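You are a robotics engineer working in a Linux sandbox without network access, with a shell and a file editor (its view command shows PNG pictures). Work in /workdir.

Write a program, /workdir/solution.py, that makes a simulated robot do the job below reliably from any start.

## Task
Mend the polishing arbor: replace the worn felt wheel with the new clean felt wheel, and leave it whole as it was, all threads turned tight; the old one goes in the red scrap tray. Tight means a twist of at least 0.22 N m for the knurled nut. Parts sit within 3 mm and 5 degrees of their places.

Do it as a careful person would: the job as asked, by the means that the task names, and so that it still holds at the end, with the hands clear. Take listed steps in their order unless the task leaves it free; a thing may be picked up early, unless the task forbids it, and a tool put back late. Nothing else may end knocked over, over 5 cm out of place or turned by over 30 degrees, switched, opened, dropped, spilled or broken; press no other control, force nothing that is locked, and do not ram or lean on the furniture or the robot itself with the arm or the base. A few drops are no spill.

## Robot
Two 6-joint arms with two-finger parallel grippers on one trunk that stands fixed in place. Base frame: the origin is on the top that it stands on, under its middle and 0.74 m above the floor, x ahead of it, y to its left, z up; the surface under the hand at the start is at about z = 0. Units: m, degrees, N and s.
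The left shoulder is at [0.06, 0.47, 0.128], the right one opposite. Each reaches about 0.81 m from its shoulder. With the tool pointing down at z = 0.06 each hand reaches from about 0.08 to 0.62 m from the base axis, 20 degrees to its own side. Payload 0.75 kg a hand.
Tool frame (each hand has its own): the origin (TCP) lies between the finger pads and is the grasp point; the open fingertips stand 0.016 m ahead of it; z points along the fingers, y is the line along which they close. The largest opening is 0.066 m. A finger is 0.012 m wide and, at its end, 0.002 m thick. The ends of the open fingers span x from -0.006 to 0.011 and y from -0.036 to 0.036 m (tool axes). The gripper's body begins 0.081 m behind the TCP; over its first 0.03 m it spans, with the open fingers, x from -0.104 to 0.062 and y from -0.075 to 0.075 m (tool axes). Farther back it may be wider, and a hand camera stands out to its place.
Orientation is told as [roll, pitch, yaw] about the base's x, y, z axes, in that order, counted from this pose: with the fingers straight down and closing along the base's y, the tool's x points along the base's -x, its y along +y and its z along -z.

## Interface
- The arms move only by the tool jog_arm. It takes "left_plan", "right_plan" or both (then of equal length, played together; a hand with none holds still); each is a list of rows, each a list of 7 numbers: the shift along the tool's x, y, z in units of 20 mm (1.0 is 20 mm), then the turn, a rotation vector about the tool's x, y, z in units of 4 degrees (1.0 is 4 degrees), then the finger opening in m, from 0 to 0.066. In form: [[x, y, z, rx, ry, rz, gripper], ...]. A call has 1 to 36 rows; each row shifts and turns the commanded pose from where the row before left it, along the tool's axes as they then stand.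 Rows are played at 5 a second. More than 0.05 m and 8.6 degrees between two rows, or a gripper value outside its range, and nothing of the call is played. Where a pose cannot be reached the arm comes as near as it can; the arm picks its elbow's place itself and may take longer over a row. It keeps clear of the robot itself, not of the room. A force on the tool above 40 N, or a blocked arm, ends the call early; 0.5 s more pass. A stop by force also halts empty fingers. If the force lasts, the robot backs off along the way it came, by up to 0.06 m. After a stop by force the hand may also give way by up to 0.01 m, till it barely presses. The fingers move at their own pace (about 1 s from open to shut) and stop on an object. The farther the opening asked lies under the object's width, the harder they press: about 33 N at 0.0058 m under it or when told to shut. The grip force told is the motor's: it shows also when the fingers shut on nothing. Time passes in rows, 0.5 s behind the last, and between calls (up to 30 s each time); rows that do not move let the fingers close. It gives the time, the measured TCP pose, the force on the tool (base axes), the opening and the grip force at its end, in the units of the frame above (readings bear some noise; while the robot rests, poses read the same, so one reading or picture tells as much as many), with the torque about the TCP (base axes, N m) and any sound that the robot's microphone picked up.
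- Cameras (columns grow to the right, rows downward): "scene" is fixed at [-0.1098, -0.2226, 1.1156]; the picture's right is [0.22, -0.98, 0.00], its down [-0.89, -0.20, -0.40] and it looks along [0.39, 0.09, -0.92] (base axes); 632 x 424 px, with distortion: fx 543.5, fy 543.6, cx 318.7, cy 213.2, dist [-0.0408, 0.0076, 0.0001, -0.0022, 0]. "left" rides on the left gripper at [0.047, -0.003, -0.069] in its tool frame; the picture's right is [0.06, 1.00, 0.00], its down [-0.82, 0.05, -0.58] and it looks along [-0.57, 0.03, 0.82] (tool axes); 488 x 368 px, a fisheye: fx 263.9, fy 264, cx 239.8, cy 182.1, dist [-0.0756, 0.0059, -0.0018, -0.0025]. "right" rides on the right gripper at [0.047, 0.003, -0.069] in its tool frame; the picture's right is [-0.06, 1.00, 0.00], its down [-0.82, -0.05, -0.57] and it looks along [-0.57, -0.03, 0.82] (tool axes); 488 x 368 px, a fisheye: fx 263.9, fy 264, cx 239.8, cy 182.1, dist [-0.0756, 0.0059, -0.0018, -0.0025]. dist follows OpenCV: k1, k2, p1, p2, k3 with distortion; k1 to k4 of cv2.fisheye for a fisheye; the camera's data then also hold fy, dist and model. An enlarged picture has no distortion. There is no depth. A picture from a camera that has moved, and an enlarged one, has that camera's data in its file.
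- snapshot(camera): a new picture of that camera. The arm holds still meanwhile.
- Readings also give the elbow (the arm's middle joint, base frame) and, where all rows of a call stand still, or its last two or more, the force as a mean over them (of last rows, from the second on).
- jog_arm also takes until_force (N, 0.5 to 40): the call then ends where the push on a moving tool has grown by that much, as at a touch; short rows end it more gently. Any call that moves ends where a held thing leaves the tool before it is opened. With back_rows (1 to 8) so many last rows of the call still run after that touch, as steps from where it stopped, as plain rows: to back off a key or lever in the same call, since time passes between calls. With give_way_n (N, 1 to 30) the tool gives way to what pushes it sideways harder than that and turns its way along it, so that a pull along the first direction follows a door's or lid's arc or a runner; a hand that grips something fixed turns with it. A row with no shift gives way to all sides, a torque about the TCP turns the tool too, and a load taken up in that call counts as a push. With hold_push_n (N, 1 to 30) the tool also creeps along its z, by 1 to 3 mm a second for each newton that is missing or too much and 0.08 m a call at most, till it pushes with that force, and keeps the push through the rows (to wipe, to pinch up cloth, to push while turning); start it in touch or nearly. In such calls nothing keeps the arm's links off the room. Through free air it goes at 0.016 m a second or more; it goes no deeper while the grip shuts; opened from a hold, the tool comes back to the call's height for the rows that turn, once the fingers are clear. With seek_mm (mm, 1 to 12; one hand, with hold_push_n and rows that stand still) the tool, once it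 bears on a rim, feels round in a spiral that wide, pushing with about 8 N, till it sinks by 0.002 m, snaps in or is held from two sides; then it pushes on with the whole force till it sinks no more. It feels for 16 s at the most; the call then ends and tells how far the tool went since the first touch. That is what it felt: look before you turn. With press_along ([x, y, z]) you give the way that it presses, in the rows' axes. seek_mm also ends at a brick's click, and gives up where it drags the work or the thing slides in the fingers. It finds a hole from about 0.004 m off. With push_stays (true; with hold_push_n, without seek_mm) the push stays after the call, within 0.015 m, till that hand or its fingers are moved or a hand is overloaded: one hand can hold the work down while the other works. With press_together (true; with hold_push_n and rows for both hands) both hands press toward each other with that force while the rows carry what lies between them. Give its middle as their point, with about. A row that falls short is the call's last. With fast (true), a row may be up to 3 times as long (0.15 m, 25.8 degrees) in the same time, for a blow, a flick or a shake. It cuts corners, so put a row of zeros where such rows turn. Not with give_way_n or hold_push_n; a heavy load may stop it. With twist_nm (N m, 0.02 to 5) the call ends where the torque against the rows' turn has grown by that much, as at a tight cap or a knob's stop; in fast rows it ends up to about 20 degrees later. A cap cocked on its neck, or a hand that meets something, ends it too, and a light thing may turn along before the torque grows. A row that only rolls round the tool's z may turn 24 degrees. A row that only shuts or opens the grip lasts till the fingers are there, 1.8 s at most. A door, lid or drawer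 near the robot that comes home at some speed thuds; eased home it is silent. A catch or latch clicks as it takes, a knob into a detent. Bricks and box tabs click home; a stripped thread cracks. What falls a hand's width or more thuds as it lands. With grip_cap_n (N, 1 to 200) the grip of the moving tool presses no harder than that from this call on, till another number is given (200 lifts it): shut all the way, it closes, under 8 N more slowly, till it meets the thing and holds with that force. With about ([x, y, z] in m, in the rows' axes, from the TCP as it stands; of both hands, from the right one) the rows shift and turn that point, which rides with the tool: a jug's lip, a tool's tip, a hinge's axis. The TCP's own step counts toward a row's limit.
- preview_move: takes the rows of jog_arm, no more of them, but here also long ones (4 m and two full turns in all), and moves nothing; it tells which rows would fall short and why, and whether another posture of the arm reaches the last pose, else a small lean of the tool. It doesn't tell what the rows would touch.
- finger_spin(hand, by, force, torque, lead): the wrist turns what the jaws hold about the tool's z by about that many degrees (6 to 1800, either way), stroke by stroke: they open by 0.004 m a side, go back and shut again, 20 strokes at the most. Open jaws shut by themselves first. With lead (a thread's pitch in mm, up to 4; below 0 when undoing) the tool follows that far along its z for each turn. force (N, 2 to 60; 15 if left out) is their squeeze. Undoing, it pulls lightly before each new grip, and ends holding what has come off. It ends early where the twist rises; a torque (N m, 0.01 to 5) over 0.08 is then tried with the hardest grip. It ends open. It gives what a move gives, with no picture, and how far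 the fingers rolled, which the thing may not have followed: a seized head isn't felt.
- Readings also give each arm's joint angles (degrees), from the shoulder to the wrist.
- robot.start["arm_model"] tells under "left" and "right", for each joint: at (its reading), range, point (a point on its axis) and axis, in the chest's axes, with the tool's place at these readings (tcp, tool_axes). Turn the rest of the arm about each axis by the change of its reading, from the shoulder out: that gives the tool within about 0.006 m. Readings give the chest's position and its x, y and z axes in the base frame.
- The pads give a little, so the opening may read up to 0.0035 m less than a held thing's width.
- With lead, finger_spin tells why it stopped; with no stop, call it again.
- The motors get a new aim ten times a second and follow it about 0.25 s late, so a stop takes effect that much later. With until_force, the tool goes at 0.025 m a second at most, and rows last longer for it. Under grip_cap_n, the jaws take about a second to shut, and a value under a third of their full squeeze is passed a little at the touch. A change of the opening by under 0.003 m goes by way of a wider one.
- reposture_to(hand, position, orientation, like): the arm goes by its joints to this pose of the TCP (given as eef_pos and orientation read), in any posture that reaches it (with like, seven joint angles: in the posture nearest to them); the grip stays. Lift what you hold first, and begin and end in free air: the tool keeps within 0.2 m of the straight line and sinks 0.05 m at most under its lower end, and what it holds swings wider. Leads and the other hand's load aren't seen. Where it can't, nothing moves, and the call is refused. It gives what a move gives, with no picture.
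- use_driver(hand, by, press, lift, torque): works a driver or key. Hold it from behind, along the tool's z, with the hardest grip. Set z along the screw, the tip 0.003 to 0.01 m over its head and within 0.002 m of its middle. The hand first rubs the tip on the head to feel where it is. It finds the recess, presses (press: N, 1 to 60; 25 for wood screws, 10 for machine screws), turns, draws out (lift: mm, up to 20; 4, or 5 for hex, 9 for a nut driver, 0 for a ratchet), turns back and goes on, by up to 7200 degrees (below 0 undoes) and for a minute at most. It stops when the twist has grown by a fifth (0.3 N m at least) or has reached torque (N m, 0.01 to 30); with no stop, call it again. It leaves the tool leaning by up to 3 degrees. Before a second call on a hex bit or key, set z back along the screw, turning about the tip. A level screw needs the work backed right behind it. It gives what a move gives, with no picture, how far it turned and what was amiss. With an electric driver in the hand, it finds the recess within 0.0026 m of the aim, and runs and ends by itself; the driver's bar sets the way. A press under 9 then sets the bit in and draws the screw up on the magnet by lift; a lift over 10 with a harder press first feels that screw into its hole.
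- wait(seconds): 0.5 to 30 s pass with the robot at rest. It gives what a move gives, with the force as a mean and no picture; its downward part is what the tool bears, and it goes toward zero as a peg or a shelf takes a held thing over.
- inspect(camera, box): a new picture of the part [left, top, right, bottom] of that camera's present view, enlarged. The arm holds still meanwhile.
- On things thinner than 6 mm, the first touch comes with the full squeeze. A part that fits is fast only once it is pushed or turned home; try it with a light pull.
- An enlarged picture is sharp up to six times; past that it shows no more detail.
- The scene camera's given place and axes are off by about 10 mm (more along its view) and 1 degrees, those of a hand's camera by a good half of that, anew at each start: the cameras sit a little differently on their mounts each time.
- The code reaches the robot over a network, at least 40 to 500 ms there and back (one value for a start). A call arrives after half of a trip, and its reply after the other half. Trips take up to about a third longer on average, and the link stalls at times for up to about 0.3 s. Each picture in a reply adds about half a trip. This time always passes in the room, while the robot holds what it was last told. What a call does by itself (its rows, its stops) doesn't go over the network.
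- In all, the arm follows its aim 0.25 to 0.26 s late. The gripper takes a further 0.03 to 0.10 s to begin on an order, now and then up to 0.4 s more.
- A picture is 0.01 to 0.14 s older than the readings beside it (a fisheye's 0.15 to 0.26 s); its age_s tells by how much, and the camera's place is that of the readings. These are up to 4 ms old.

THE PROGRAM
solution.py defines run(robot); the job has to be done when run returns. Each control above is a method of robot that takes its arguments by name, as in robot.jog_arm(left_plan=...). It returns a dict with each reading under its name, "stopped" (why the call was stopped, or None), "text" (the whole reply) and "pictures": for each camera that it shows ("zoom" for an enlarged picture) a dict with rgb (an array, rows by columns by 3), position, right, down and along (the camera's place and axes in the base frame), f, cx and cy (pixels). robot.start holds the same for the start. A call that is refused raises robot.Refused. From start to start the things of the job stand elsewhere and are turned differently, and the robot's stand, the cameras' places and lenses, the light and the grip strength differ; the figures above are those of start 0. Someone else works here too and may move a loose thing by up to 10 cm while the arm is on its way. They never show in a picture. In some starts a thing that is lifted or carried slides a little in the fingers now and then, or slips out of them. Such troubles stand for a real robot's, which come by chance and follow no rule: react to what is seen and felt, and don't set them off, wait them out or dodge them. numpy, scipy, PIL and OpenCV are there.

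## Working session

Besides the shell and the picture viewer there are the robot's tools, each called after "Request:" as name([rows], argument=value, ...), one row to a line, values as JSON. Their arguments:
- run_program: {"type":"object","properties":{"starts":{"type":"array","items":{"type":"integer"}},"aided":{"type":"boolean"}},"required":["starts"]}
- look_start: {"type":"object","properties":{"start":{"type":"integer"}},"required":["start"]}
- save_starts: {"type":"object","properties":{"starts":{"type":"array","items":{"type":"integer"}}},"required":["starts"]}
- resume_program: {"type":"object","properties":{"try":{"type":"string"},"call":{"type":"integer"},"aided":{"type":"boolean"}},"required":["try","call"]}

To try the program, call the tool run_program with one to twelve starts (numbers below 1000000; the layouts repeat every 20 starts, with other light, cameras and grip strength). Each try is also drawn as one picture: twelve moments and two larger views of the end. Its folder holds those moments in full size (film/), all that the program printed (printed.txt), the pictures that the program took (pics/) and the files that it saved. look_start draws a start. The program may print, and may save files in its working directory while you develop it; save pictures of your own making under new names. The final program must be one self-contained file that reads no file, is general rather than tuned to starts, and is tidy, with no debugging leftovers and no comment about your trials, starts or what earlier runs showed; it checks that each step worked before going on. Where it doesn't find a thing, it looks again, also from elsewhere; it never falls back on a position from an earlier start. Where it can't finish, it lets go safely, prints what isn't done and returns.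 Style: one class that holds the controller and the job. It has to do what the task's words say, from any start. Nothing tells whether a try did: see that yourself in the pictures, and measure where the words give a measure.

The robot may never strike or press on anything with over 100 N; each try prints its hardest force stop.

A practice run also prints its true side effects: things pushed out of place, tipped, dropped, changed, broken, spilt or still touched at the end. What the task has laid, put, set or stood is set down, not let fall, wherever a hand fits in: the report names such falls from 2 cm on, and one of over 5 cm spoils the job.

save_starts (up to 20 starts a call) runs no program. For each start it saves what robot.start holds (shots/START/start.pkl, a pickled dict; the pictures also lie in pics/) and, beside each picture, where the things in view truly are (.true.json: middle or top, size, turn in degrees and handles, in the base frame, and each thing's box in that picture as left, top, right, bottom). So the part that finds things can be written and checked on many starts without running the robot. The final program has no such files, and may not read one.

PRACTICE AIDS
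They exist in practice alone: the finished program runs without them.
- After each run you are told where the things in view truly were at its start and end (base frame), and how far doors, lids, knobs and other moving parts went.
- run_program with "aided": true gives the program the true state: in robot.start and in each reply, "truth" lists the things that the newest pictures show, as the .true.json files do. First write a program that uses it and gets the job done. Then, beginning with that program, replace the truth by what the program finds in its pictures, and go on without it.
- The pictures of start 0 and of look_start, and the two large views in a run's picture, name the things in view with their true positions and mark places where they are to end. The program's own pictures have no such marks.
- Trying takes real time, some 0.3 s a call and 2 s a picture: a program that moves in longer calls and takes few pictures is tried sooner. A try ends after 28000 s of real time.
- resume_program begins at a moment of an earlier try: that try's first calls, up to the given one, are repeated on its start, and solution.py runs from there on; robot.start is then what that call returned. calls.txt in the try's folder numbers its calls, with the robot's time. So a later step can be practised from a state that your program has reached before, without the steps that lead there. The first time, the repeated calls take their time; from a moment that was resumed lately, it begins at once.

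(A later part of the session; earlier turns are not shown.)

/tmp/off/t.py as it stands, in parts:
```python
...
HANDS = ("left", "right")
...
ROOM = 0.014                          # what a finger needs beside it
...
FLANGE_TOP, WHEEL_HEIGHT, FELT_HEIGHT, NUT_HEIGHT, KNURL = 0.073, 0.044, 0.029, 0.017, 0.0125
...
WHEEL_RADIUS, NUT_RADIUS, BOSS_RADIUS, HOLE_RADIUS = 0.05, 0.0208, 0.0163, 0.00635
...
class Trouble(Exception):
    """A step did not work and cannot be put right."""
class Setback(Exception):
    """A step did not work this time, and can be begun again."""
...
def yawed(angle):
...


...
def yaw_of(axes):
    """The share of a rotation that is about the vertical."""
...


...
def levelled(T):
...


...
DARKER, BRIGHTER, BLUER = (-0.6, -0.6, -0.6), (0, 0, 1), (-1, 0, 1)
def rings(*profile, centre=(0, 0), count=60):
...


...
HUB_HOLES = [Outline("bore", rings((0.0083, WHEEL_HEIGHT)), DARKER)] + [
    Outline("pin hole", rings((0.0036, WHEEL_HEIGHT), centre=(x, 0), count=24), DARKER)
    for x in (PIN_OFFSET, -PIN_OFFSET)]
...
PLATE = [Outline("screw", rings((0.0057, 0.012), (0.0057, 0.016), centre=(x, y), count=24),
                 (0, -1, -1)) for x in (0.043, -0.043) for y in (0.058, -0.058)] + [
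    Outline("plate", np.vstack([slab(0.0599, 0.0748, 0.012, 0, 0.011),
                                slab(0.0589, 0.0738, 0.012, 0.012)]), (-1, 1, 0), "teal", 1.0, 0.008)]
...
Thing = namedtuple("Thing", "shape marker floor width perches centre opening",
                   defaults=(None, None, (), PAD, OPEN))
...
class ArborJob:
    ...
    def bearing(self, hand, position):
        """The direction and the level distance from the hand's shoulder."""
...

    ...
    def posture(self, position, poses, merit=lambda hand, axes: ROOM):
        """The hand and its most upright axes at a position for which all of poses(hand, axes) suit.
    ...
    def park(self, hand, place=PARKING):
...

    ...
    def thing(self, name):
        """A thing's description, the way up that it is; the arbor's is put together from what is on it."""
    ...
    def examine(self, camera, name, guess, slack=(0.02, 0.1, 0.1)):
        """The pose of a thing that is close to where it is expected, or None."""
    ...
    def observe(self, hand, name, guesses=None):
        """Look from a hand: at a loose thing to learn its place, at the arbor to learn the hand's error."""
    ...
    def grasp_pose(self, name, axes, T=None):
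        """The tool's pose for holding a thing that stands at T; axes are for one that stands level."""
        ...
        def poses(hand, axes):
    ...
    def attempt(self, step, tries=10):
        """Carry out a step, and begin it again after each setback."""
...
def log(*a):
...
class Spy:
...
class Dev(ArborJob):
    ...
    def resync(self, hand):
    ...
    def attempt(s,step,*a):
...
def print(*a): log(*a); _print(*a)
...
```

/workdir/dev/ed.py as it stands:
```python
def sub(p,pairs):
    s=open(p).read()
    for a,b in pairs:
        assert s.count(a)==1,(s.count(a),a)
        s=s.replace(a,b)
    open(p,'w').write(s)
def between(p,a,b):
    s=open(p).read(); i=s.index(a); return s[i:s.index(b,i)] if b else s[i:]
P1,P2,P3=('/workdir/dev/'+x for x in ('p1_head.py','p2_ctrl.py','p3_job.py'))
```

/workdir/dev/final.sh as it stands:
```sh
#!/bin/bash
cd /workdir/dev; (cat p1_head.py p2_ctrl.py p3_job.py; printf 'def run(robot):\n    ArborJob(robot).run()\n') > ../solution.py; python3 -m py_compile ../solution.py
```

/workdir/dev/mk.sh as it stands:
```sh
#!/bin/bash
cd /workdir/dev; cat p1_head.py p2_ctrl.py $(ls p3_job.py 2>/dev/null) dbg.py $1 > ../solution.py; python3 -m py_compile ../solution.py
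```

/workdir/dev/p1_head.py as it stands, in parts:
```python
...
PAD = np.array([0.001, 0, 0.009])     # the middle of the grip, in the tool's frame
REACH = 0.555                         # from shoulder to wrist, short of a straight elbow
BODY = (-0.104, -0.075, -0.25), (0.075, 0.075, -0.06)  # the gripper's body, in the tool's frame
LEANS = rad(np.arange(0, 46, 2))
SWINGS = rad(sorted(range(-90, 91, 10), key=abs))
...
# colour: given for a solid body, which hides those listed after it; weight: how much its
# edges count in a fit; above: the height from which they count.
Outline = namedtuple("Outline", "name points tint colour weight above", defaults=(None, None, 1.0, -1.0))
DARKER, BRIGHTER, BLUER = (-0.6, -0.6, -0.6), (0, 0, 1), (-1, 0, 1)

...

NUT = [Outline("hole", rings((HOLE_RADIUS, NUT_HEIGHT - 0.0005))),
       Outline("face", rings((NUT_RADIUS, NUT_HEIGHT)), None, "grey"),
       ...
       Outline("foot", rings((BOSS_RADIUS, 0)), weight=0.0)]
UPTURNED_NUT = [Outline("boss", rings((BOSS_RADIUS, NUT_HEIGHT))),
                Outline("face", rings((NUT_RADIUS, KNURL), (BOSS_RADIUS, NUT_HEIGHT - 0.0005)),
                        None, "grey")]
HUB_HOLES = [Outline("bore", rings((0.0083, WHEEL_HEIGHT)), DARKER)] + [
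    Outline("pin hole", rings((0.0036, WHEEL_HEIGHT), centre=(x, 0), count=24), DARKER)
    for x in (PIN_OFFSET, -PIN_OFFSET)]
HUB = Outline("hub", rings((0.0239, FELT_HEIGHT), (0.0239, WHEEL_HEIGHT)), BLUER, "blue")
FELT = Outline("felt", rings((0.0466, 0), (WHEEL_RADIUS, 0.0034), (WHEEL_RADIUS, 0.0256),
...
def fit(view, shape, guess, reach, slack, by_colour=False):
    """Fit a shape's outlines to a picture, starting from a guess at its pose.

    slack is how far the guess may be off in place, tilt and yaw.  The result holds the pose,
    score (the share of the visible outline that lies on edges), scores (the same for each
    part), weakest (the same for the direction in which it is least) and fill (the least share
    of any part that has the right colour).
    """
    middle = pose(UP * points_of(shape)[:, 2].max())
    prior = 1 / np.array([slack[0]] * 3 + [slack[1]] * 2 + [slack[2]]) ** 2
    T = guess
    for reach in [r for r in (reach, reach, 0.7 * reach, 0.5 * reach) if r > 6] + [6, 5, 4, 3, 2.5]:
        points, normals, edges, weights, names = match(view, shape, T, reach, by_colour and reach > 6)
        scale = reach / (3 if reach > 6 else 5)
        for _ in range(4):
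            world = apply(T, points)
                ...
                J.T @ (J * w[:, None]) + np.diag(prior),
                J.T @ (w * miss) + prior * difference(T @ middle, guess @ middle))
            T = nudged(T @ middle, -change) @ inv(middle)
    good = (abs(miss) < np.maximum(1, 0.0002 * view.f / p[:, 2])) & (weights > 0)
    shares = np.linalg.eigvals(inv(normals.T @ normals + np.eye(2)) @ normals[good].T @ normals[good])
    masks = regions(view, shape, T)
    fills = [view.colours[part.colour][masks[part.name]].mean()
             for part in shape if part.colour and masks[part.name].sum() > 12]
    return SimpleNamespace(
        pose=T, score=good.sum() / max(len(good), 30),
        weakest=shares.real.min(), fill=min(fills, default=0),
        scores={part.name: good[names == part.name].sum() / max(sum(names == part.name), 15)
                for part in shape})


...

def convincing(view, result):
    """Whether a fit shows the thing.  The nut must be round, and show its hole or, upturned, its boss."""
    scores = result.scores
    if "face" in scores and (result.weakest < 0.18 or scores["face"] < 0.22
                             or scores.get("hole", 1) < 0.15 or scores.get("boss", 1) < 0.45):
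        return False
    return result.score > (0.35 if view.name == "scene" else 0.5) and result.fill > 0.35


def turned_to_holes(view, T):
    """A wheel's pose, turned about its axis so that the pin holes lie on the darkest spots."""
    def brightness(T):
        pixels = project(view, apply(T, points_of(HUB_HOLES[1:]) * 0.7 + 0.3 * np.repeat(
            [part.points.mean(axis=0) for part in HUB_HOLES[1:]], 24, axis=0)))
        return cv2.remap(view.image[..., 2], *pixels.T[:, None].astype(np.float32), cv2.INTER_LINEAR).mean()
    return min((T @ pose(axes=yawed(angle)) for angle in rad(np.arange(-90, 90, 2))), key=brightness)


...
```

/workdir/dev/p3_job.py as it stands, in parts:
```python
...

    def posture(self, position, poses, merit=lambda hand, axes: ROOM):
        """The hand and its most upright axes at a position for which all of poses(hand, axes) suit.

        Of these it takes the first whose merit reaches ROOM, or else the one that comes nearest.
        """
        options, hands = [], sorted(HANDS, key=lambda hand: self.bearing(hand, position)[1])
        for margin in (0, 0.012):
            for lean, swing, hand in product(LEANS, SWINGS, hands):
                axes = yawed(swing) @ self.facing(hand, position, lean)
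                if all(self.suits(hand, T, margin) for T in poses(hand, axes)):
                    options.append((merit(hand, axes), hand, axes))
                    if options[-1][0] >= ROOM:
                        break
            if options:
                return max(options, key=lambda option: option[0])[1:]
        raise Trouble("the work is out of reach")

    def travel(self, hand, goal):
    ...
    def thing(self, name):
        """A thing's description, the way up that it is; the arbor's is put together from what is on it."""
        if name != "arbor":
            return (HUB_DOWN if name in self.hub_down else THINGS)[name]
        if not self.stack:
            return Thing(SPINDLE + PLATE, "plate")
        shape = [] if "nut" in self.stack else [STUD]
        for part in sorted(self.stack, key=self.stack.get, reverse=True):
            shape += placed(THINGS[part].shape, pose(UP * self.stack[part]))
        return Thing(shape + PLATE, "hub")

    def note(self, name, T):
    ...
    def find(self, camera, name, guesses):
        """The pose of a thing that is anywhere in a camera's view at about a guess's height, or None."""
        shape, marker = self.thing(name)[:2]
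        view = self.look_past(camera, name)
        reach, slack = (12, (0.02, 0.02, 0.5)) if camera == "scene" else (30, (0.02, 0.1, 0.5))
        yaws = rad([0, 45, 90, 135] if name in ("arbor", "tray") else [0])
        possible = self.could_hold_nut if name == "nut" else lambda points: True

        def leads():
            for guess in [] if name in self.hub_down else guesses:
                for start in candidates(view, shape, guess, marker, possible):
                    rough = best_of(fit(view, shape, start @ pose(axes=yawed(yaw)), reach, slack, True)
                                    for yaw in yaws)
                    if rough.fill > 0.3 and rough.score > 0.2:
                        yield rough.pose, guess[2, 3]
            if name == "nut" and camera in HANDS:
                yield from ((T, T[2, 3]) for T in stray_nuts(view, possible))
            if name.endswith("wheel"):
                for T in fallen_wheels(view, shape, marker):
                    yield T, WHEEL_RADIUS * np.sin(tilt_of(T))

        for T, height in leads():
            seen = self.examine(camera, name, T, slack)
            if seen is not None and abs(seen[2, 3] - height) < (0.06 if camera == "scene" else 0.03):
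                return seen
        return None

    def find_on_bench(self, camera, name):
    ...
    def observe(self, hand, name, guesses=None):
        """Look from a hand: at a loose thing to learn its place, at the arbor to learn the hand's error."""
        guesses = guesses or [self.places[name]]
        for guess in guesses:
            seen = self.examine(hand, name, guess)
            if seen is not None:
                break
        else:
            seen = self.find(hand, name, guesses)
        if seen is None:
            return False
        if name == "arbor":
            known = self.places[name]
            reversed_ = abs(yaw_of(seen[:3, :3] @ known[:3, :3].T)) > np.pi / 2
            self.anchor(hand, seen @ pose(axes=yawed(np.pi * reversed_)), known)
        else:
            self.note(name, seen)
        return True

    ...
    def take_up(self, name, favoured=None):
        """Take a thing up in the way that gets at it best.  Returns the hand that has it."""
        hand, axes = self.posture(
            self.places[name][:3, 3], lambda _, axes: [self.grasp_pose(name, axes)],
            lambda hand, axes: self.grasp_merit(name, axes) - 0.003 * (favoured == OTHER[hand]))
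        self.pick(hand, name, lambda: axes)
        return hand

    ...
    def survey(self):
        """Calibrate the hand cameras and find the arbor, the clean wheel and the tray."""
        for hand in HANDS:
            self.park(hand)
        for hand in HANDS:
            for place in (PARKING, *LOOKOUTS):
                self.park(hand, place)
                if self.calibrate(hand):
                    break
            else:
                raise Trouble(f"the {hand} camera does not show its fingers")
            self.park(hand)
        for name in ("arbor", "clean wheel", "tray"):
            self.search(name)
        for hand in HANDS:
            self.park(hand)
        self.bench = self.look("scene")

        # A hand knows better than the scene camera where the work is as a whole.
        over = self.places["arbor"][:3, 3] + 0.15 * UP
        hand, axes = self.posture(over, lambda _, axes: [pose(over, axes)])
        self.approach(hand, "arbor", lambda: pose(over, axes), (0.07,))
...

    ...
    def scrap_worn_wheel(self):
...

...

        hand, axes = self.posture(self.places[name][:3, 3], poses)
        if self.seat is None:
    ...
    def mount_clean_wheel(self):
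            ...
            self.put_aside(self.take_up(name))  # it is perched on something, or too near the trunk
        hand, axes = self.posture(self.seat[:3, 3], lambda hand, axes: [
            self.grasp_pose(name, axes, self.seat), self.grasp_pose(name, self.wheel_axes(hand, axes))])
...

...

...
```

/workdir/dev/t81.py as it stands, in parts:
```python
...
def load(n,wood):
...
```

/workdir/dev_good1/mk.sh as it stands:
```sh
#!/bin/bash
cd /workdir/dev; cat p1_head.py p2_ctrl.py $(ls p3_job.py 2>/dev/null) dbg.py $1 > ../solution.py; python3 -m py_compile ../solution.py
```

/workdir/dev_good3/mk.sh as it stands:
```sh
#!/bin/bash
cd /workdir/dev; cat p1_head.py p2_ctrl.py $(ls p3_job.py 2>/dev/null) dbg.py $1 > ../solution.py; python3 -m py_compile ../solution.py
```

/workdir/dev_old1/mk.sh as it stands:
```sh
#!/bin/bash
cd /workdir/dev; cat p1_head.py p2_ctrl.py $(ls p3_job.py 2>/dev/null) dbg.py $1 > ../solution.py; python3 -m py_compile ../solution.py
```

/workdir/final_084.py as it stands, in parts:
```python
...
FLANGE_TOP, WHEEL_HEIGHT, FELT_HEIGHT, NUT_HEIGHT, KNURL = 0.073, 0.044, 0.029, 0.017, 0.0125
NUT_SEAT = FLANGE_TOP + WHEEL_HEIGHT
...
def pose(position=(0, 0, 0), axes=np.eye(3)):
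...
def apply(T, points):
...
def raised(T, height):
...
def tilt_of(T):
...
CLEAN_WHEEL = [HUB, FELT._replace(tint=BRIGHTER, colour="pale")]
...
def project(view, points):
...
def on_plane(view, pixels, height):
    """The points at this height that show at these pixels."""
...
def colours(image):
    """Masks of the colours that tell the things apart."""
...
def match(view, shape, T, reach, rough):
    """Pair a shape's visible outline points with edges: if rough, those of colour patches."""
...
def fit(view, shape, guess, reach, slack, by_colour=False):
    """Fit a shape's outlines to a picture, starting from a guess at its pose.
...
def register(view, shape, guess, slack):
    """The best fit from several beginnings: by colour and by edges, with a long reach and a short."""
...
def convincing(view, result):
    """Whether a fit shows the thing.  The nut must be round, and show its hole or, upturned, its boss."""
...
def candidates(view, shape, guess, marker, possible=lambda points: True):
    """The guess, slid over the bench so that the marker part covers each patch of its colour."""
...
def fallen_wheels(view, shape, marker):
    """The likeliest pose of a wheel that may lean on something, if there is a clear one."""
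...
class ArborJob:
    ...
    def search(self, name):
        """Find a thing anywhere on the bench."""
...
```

View /workdir/pics/v.png

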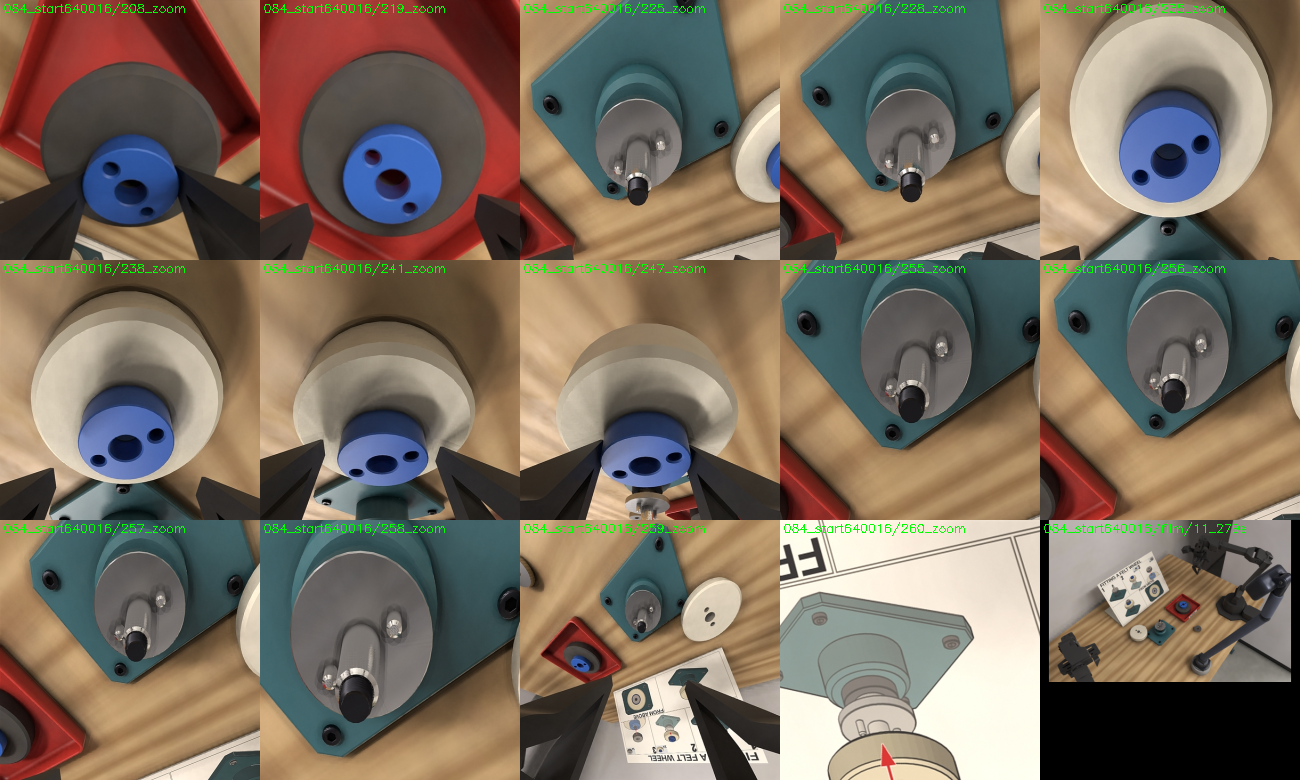

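```bash
cd /workdir; sed -n '1,/^wood=/p' dev/t81.py | sed 's/640010/640016/; s/^wood=.*/wood=np.array([160.,125,85])/' > dev/t84.py; cat >> dev/t84.py <<'EOF'
for n in ('256','257','258'): load(n,wood)
v=load('259',wood); z=load('260',wood); print(wood)
slack=(0.02,0.1,0.5); shape=CLEAN_WHEEL; A=pose([0.305,-0.03,0])
def sh(r): return '%.2f fill %.2f'%(r.score,r.fill),{k:round(float(x),2) for k,x in r.scores.items()},r.pose[:3,3]*1e3,round(np.degrees(tilt_of(r.pose)))
leads=[]
for h in (FLANGE_TOP,FLANGE_TOP+.02,NUT_SEAT,0):
    for s in candidates(v,shape,raised(A,h),'hub'):
        r=fit(v,shape,s,30,slack,True); print('rough',h,*sh(r)); leads.append(r.pose)
leads+=fallen_wheels(v,shape,'hub')
for T in leads:
    r=register(z,shape,T,slack); print('zoom',convincing(z,r),*sh(r), project(z,apply(T,[[0,0,0.03]])))
print({k:round(float(m.mean()),2) for k,m in z.colours.items()}, z.image.shape)
print('260 looks at', [on_plane(z,np.array(z.image.shape[1::-1])/2,h)*1e3 for h in (0.02,0.1)])
EOF
python3 dev/t84.py final_084.py
cat > dev/t85.py <<'EOF'
import glob,re,numpy as np
rows=[]
for f in sorted(glob.glob('/workdir/runs/0[5-8]*/log.txt')):
    L=open(f).read().split('\n')
    for i,l in enumerate(L):
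        if (re.match('NOTE \w+ wheel',l) or re.match('HOLD True \w+ wheel',l)) and i and L[i-1].startswith('   fit') and 'hub:' in L[i-1]:
            x=L[i-1]
            def sc(k):
                m=re.search(k+r':([\d.]+)',x); return float(m.group(1)) if m else 0
            rows.append((float(x.split()[2]),sc('bore'),sc('pin hole'),sc('hub'),sc('felt'),float(re.search(r'fill ([\d.]+)',x).group(1)),f.split('/')[3],x.split()[1],l[:50]))
print(len(rows))
for k,n in enumerate('score bore pin hub felt fill'.split()):
    print(n,np.percentile([r[k] for r in rows],[0,0.2,1,5,50]))
    for r in sorted(rows,key=lambda r:r[k])[:2]: print('    ',*r)
EOF
python3 -W ignore dev/t85.py
```

```text
[168.9 134.4  95.9]
rough 0.073 0.20 fill 0.00 {'hub': 0.15, 'felt': 0.24} [ 295.2 -188.9   75.8] 8
rough 0.073 0.57 fill 0.52 {'hub': 0.62, 'felt': 0.47} [1065.8 -346.6   72.1] 13
rough 0.093 0.15 fill 0.00 {'hub': 0.22, 'felt': 0.11} [ 293.5 -162.6   89.3] 4
rough 0.093 0.65 fill 0.47 {'hub': 0.75, 'felt': 0.53} [ 985.5 -311.    89.7] 7
rough 0.11699999999999999 0.21 fill 0.34 {'hub': 0.38, 'felt': 0.06} [ 861.3 -247.3  118.3] 6
rough 0 0.54 fill 0.00 {'hub': 0.64, 'felt': 0.47} [ 316.7 -299.7  -14.9] 11
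rough 0 0.10 fill 0.72 {'hub': 0.12, 'felt': 0.07} [1390.4 -491.8   10.4] 3
zoom False 0.00 fill 0.00 {'hub': 0.0, 'felt': 0.0} [ 295.2 -188.9   75.8] 8 [[-1281.1  -723.5]]
zoom True 0.89 fill 0.89 {'hub': 0.0, 'felt': 0.89} [1027.8 -331.8   83.6] 15 [[218.9 517.5]]
zoom False 0.00 fill 0.00 {'hub': 0.0, 'felt': 0.0} [ 293.5 -162.6   89.3] 4 [[-1207.6  -766.4]]
zoom True 0.88 fill 0.89 {'hub': 0.0, 'felt': 0.88} [1026.2 -331.1   84.1] 15 [[219.3 518. ]]
zoom False 0.23 fill 0.00 {'hub': 0.53, 'felt': 0.13} [ 880.2 -253.1  106.6] 12 [[232.8 516.3]]
zoom False 0.00 fill 0.00 {'hub': 0.0, 'felt': 0.0} [ 316.7 -299.7  -14.9] 11 [[-1294.9  -709.2]]
zoom True 0.77 fill 0.93 {'hub': 0.0, 'felt': 0.77} [1375.7 -485.1    7.4] 4 [[221.8 542.7]]
{'red': 0.0, 'wood': 0.0, 'blue': 0.0, 'teal': 0.0, 'unpainted': 1.0, 'pale': 0.98, 'dark': 0.02, 'grey': 0.47, 'any': 1.0} (488, 488, 3)
260 looks at [array([ 957.3, -274.2,   20. ]), array([ 747. , -186.3,  100. ])]
559
score [0.52   0.64   0.6658 0.699  0.79  ]
     0.52 0.5 0.47 0.56 0.51 0.57 081_start31016 v181 HOLD True clean wheel mm  -0.2  -0.9   0.1 deg   0
     0.64 0.43 0.48 0.67 0.69 0.51 082_start260416 v190 HOLD True clean wheel mm   0.1   0.4  -0.5 deg   0
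bore [0.     0.     0.0316 0.07   0.63  ]
     0.71 0 0.72 0.77 0.82 0.82 081_start31017 v243 NOTE clean wheel [259.3  24.7  72.9] tilt 0.3 yaw 
     0.68 0 0.39 0.77 0.81 0.8 081_start884204 v219 NOTE clean wheel [306.   18.2  73.2] tilt 0.1 yaw 
pin [0.      0.14348 0.2758  0.389   0.66   ]
     0.8 0 0 0.82 0.95 0.81 081_start884205 v185 NOTE clean wheel [224.9 238.4   2.2] tilt 0.0 yaw 
     0.67 0.17 0.14 0.8 0.84 0.76 082_start260413 v216 HOLD True clean wheel mm   0.0  -0.0  -0.0 deg   0
hub [0.5     0.56116 0.5958  0.65    0.78   ]
     0.72 0.79 0.69 0.5 0.84 0.96 079_start31010 v144 HOLD True worn wheel mm  -0.0   0.0  -0.2 deg  -0.
     0.52 0.5 0.47 0.56 0.51 0.57 081_start31016 v181 HOLD True clean wheel mm  -0.2  -0.9   0.1 deg   0
felt [0.51    0.60464 0.6758  0.79    0.88   ]
     0.52 0.5 0.47 0.56 0.51 0.57 081_start31016 v181 HOLD True clean wheel mm  -0.2  -0.9   0.1 deg   0
     0.68 0.77 0.71 0.77 0.6 0.64 082_start260418 v199 HOLD True clean wheel mm  -0.1   0.2   0.1 deg  -0
fill [0.51    0.54232 0.5658  0.7     0.89   ]
     0.64 0.43 0.48 0.67 0.69 0.51 082_start260416 v190 HOLD True clean wheel mm   0.1   0.4  -0.5 deg   0
     0.68 0.58 0.57 0.75 0.7 0.54 082_start260419 v180 HOLD True clean wheel mm   0.1   0.2  -0.4 deg  -0
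```

```bash
cd /workdir/dev; python3 - <<'EOF'
from ed import *
sub(P1,[
('''# edges count in a fit; above: the height from which they count.
Outline = namedtuple("Outline", "name points tint colour weight above", defaults=(None, None, 1.0, -1.0))
''','''# edges count in a fit; above: the height from which they count; least: the share of it that
# has to lie on edges before the thing is taken as seen.
Outline = namedtuple("Outline", "name points tint colour weight above least",
                     defaults=(None, None, 1.0, -1.0, 0.0))
'''),
('''Outline("hole", rings((HOLE_RADIUS, NUT_HEIGHT - 0.0005))),''','''Outline("hole", rings((HOLE_RADIUS, NUT_HEIGHT - 0.0005)), least=0.15),'''),
('''Outline("boss", rings((BOSS_RADIUS, NUT_HEIGHT))),''','''Outline("boss", rings((BOSS_RADIUS, NUT_HEIGHT)), least=0.45),'''),
('''                        None, "grey")]
HUB_HOLES''','''                        None, "grey", least=0.22)]
HUB_HOLES'''),
('''(0.0239, WHEEL_HEIGHT)), BLUER, "blue")''','''(0.0239, WHEEL_HEIGHT)), BLUER, "blue", least=0.25)'''),
('''    part), weakest (the same for the direction in which it is least) and fill (the least share
    of any part that has the right colour).
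''','''    part), weakest (the same for the direction in which it is least), whole (whether each part
    shows as much as it has to) and fill (the least share of any part that has the right colour).
'''),
('''    return SimpleNamespace(
        pose=T, score=good.sum() / max(len(good), 30),
        weakest=shares.real.min(), fill=min(fills, default=0),
        scores={part.name: good[names == part.name].sum() / max(sum(names == part.name), 15)
                for part in shape})
''','''    scores = {part.name: good[names == part.name].sum() / max(sum(names == part.name), 15) for part in shape}
    return SimpleNamespace(
        pose=T, score=good.sum() / max(len(good), 30), scores=scores, weakest=shares.real.min(),
        whole=all(scores[part.name] >= part.least for part in shape), fill=min(fills, default=0))
'''),
(between(P1,'def convincing','def turned_to_holes'),'''def convincing(view, result):
    """Whether a fit shows the thing.  The nut's edges must go round, not just run along the grain."""
    if "face" in result.scores and result.weakest < 0.18:
        return False
    return result.whole and result.score > (0.35 if view.name == "scene" else 0.5) and result.fill > 0.35


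'''),
('''REACH = 0.555                         # from shoulder to wrist, short of a straight elbow
''','''REACH = 0.555                         # from shoulder to wrist, short of a straight elbow
RANGE = 0.72                          # from a shoulder to the farthest thing that its hand can take
'''),
])
sub(P3,[
('''        return Thing(shape + PLATE, "hub")
''','''        return Thing([part._replace(least=0) for part in shape] + PLATE, "hub")  # they may sit loosely
'''),
('''        for T, height in leads():
            seen = self.examine(camera, name, T, slack)
            if seen is not None and abs(seen[2, 3] - height) < (0.06 if camera == "scene" else 0.03):
                return seen
''','''        for T, height in leads():
            seen = self.examine(camera, name, T, slack)
            if (seen is not None and abs(seen[2, 3] - height) < (0.06 if camera == "scene" else 0.03)
                    and any(self.bearing(hand, seen[:3, 3])[1] < RANGE for hand in HANDS)):
                return seen
'''),
('''    def posture(self, position, poses, merit=lambda hand, axes: ROOM):
        """The hand and its most upright axes at a position for which all of poses(hand, axes) suit.
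''','''    def posture(self, name, position, poses, merit=lambda hand, axes: ROOM):
        """The hand for a thing, and its most upright axes at a position, so that all poses(hand, axes) suit.
'''),
('''        raise Trouble("the work is out of reach")
''','''        self.search(name)  # something else may have been taken for it
        raise Setback(f"the {name} seemed out of reach")
'''),
('''            self.places[name][:3, 3], lambda _, axes: [self.grasp_pose(name, axes)],''','''            name, self.places[name][:3, 3], lambda _, axes: [self.grasp_pose(name, axes)],'''),
('''self.posture(over, lambda''','''self.posture("arbor", over, lambda'''),
('''self.posture(self.places[name][:3, 3], poses)''','''self.posture(name, self.places[name][:3, 3], poses)'''),
('''self.posture(self.seat[:3, 3], lambda''','''self.posture(name, self.seat[:3, 3], lambda'''),
('''                if name == "arbor":
                    self.arms[hand].error = np.zeros(6)
                    raise Setback''','''                if name == "arbor":
                    if "nut" in self.stack:  # it may not be where it was thought to be
                        self.observe(hand, "nut")
                    self.arms[hand].error = np.zeros(6)
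                    raise Setback'''),
])
EOF
awk 'length>110 {print FILENAME": "FNR": "$0}' p*.py; grep -l "start.pkl" e*.py; cat $(grep -l "start.pkl" e*.py | sort -V | tail -1); echo ------; cat e15.py; echo -----; cat e31.py
```

```text
------
class Drop(Dev):
    budget={'nut':3,'worn wheel':0,'clean wheel':0}
    def setup(s):
        s.rng=np.random.default_rng(int(abs(s.now['left_eef_pos'][0]*1e4)+abs(s.lenses['scene']['position'][0])*1e7)); s.left=dict(s.budget); s.truth={}
    def look(s,name,*a,**k):
        r=s.robot._r; keep=r.inspect
        class R:
            def __getattr__(_,k): return getattr(r,k)
            def inspect(_,**a):
                x=keep(**a); s.truth=x.get('truth') or s.truth; return x
        s.robot._r=R()
        try: return super().look(name,*a,**k)
        finally: s.robot._r=r
    def note(s,name,T):
        super().note(name,T)
        if T is not None and name not in s.stack: log('   TRUTH',str([t for t in (s.truth if isinstance(s.truth,list) else s.truth.items()) if name.split()[0] in str(t).lower()[:60]])[:260])
    def travel(s,hand,goal):
        arm=s.arms[hand]
        if arm.held is not None and arm.load not in s.places and s.left[arm.load]>0 and not getattr(s,'busy',0) and s.rng.random()<0.6:
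            here=s.tool(hand); arbor=s.places['arbor'][:3,3]
            ends=sorted((here,goal),key=lambda T:norm((T[:3,3]-arbor)[:2]))
            d=(ends[1]-ends[0])[:3,3]; L=norm(d[:2])+1e-6
            t=min(1,s.rng.choice([s.rng.uniform(0.01,0.05),s.rng.uniform(0.04,0.12),s.rng.uniform(0,L)])/L)
            p=ends[0][:3,3]+t*d; p[2]=CLEAR
            a=s.rng.uniform(0,2*np.pi); tilt=rad(s.rng.choice([0,10,25]))
            T=pose(p,turn(tilt*np.array([np.cos(a),np.sin(a),0]))@s.facing(hand,p,min(tilt_of(here[:3,:3]@DOWN),rad(20))))
            super().travel(hand,T)
            s.left[arm.load]-=1
            print('INJECT',arm.load,'at',((p-arbor)*1e3).round(),'tilt %.0f'%np.degrees(tilt))
            arm.held=None; s.grip(hand,0.056); s.grip(hand,0)
            raise Setback('dropped on purpose')
        super().travel(hand,goal)
    def attempt(s,step,*a): 
        log('STEP',step.__name__); ArborJob.attempt(s,step,*(a or (14,))); a or s.save(step.__name__)
def run(robot):
    s=Drop(robot); s.setup(); s.run()
-----
cat: e31.py: No such file or directory
```

Request:
save_starts(starts=[640010,640016])

```text
shots/640010: start.pkl, pics/000_scene.true.json, pics/000_right.true.json, pics/000_left.true.json
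shots/640016: start.pkl, pics/000_scene.true.json, pics/000_right.true.json, pics/000_left.true.json
```

```bash
cd /workdir/dev; ls | tr '\n' ' '; python3 - <<'EOF'
from ed import *
sub(P3,[('''                    if "nut" in self.stack:  # it may not be where it was thought to be
''','''                    if "nut" in self.stack and "nut" in self.places:  # it may have shifted on the stud
''')])
EOF
cat > e40.py <<'EOF'
def run(robot):
    n=640016 if abs(robot.start['time']-278.6)<12 else 640010
    start=pickle.load(open(f'/workdir/shots/{n}/start.pkl','rb'))
    s=Dev(SimpleNamespace(start=start,Refused=robot.Refused)); s.robot=Spy(robot); s.robot.job=s; s.now=robot.start
    for h in HANDS: s.resync(h)
    if n==640016:
        s.stack={}
        s.attempt(s.survey)
        print('hub down',s.hub_down,s.places['clean wheel'][:3,3])
        s.seat=raised(levelled(s.places['arbor']),FLANGE_TOP)@pose(axes=yawed(np.pi/2)); print('seat yaw',np.degrees(yaw_of(s.seat[:3,:3])))
        s.search('nut'); s.search('worn wheel')
        s.attempt(s.mount_clean_wheel); s.attempt(s.fit_nut)
        for h in HANDS: s.park(h)
    else: s.run()
EOF
./mk.sh e40.py
```

```text
X1.pkl ba.pkl ba.py col.py dbg.py e1.py e10.py e11.py e12.py e13.py e14.py e15.py e16.py e2.py e20.py e21.py e21c.py e3.py e4.py e5.py e6.py e7.py e8.py e9.py ed.py final.sh flip.py flipcases.pkl he.py lib0.py mk.sh mountstat.py nutcases.pkl off.sh p1_head.py p2_ctrl.py p3_job.py t1.py t2.py t20.py t21.py t30.py t31.py t32.pkl t32.py t33.pkl t33.py t34.py t35.py t36.py t37.py t38.py t39.py t40.py t41.py t42.py t43.py t44.py t45.py t46.py t47.py t48.py t50.py t51.py t52.py t80.py t81.py t82.py t83.py t84.py t85.py vis0.py 
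```

Request:
resume_program(try="084_start640016", call=228)

```text
start 640016: the program ran to its end; ended at 703 s after 344 calls; force stops 0; side effects: none; picture: runs/086_start640016/film.png
truly, at the start (base frame, m): clean felt wheel middle [0.396, 0.079, 0.022], turned 167.0 degrees; knurled nut middle [0.305, -0.03, 0.126], turned -90.0 degrees; worn felt wheel middle [0.305, -0.03, 0.095], turned -90.0 degrees; felt scrap top [0.31, -0.26, 0.004], turned -93.0 degrees; red scrap tray middle [0.31, -0.26, 0.015], turned -93.0 degrees; leaflet middle [0.595, -0.131, 0.133], turned -93.0 degrees
truly, at the end (base frame, m): clean felt wheel middle [0.305, -0.03, 0.095], turned -89.0 degrees; knurled nut middle [0.305, -0.03, 0.126], turned 144.0 degrees; worn felt wheel middle [0.31, -0.259, 0.026], turned -109.0 degrees; felt scrap top [0.31, -0.26, 0.004], turned -93.0 degrees; red scrap tray middle [0.31, -0.26, 0.015], turned -93.0 degrees; leaflet middle [0.595, -0.131, 0.133], turned -93.0 degrees
hub down {'clean wheel'} [0.3887 0.0695 0.    ]
seat yaw 89.69637041819196
Setback: the clean wheel slipped out of the fingers.
The nut is turned home with a twist of 0.49 N m.
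```

Request:
resume_program(try="084_start640010", call=209)

```text
start 640010: the program ran to its end; ended at 825 s after 427 calls; force stops 1, the hardest at 41 N; side effects: none; picture: runs/087_start640010/film.png
truly, at the start (base frame, m): clean felt wheel middle [0.282, 0.21, 0.022], turned 117.0 degrees; knurled nut middle [0.255, -0.03, 0.126], turned -90.0 degrees; worn felt wheel middle [0.255, -0.03, 0.095], turned -90.0 degrees; felt scrap top [0.26, -0.26, 0.004], turned -93.0 degrees; red scrap tray middle [0.26, -0.26, 0.015], turned -93.0 degrees; leaflet middle [0.555, 0.012, 0.133], turned -84.0 degrees
truly, at the end (base frame, m): clean felt wheel middle [0.255, -0.03, 0.095], turned 89.0 degrees; knurled nut middle [0.255, -0.03, 0.126], turned -92.0 degrees; worn felt wheel middle [0.261, -0.259, 0.026], turned -110.0 degrees; felt scrap top [0.26, -0.26, 0.004], turned -93.0 degrees; red scrap tray middle [0.26, -0.26, 0.015], turned -93.0 degrees
Setback: the nut does not sit square in the fingers.
Setback: the nut slipped out of the fingers.
Setback: the nut does not sit square in the fingers.
The nut is turned home with a twist of 0.52 N m.
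Done: the clean wheel is on, its nut is tight, and the worn wheel is in the tray.
```

```bash
cd /workdir; grep -h "stopped" runs/087_start640010/log.txt runs/086_start640016/log.txt | cut -c1-260; dev/final.sh; mkdir -p dev_good8; cp dev/p1_head.py dev/p2_ctrl.py dev/p3_job.py dev_good8/; cp solution.py final_088.py; python3 dev/t84.py final_088.py | grep zoom | cut -c1-40; python3 dev/t82.py final_088.py | cut -c1-48; rm -rf runs/083_*/pics; md5sum solution.py
```

```text
#256 550s jog_ar r 12  [  78.4 -200.1   90.1] [0.5, -1.0, 88.3] F [0.1, -1.1, -0.3] M 0.04 g 0.0002 25.4 stopped in row 12 (right hand): the held thing left the tool; the commanded pose is now the measured one
#402 796s jog_ar r 36 {'twist_nm': 0.15} [251.4 -27.  139.3] [-1.9, -0.7, 172.4] F [-2.9, -4.8, -1.8] M -0.21 g 0.041 33.4 stopped in row 6 (right hand): the torque grew by the amount asked; the commanded pose is now the measured one
#66 339s jog_ar l 12  [366.6  74.8 109.1] [1.4, -12.3, -120.8] F [3.5, -4.4, 1.8] M -0.04 g 0.0 23.0 stopped in row 10 (left hand): the held thing left the tool; the commanded pose is now the measured one
#321 677s jog_ar r 36 {'twist_nm': 0.15} [301.3 -26.  134.9] [-1.1, 0.0, 175.5] F [-5.6, -8.7, -0.3] M -0.3 g 0.04 33.1 stopped in row 6 (right hand): the torque grew by the amount asked; the commanded pose is now the measured one
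zoom False 0.00 fill 0.00 {'hub': 0.0, '
zoom False 0.89 fill 0.89 {'hub': 0.0, '
zoom False 0.00 fill 0.00 {'hub': 0.0, '
zoom False 0.88 fill 0.89 {'hub': 0.0, '
zoom False 0.23 fill 0.00 {'hub': 0.53, 
zoom False 0.00 fill 0.00 {'hub': 0.0, '
zoom False 0.77 fill 0.93 {'hub': 0.0, '
167 0.123 [135.8 125.6  99.6] False 0.60 weak 0.
167 0.125 [135.8 125.6  99.6] False 0.62 weak 0.
167 0.13 [135.8 125.6  99.6] True 0.67 weak 0.65
167 0.133 [135.8 125.6  99.6] False 0.57 weak 0.
167 0.137 [135.8 125.6  99.6] False 0.55 weak 0.
172 0.123 [142.  131.5 104.5] False 0.63 weak 0.
172 0.125 [142.  131.5 104.5] False 0.65 weak 0.
172 0.13 [142.  131.5 104.5] True 0.68 weak 0.66
172 0.133 [142.  131.5 104.5] False 0.63 weak 0.
172 0.137 [142.  131.5 104.5] False 0.62 weak 0.
120 0.127 True 0.58 {'hole': 0.7, 'face': 0.54, 
120 0.117 True 0.68 {'hole': 0.64, 'face': 0.69,
161 0.127 True 0.75 {'hole': 0.57, 'face': 0.81,
161 0.117 False 0.39 {'hole': 0.14, 'face': 0.48
554e236bd8d1c6eb266262843159f765  solution.py
```

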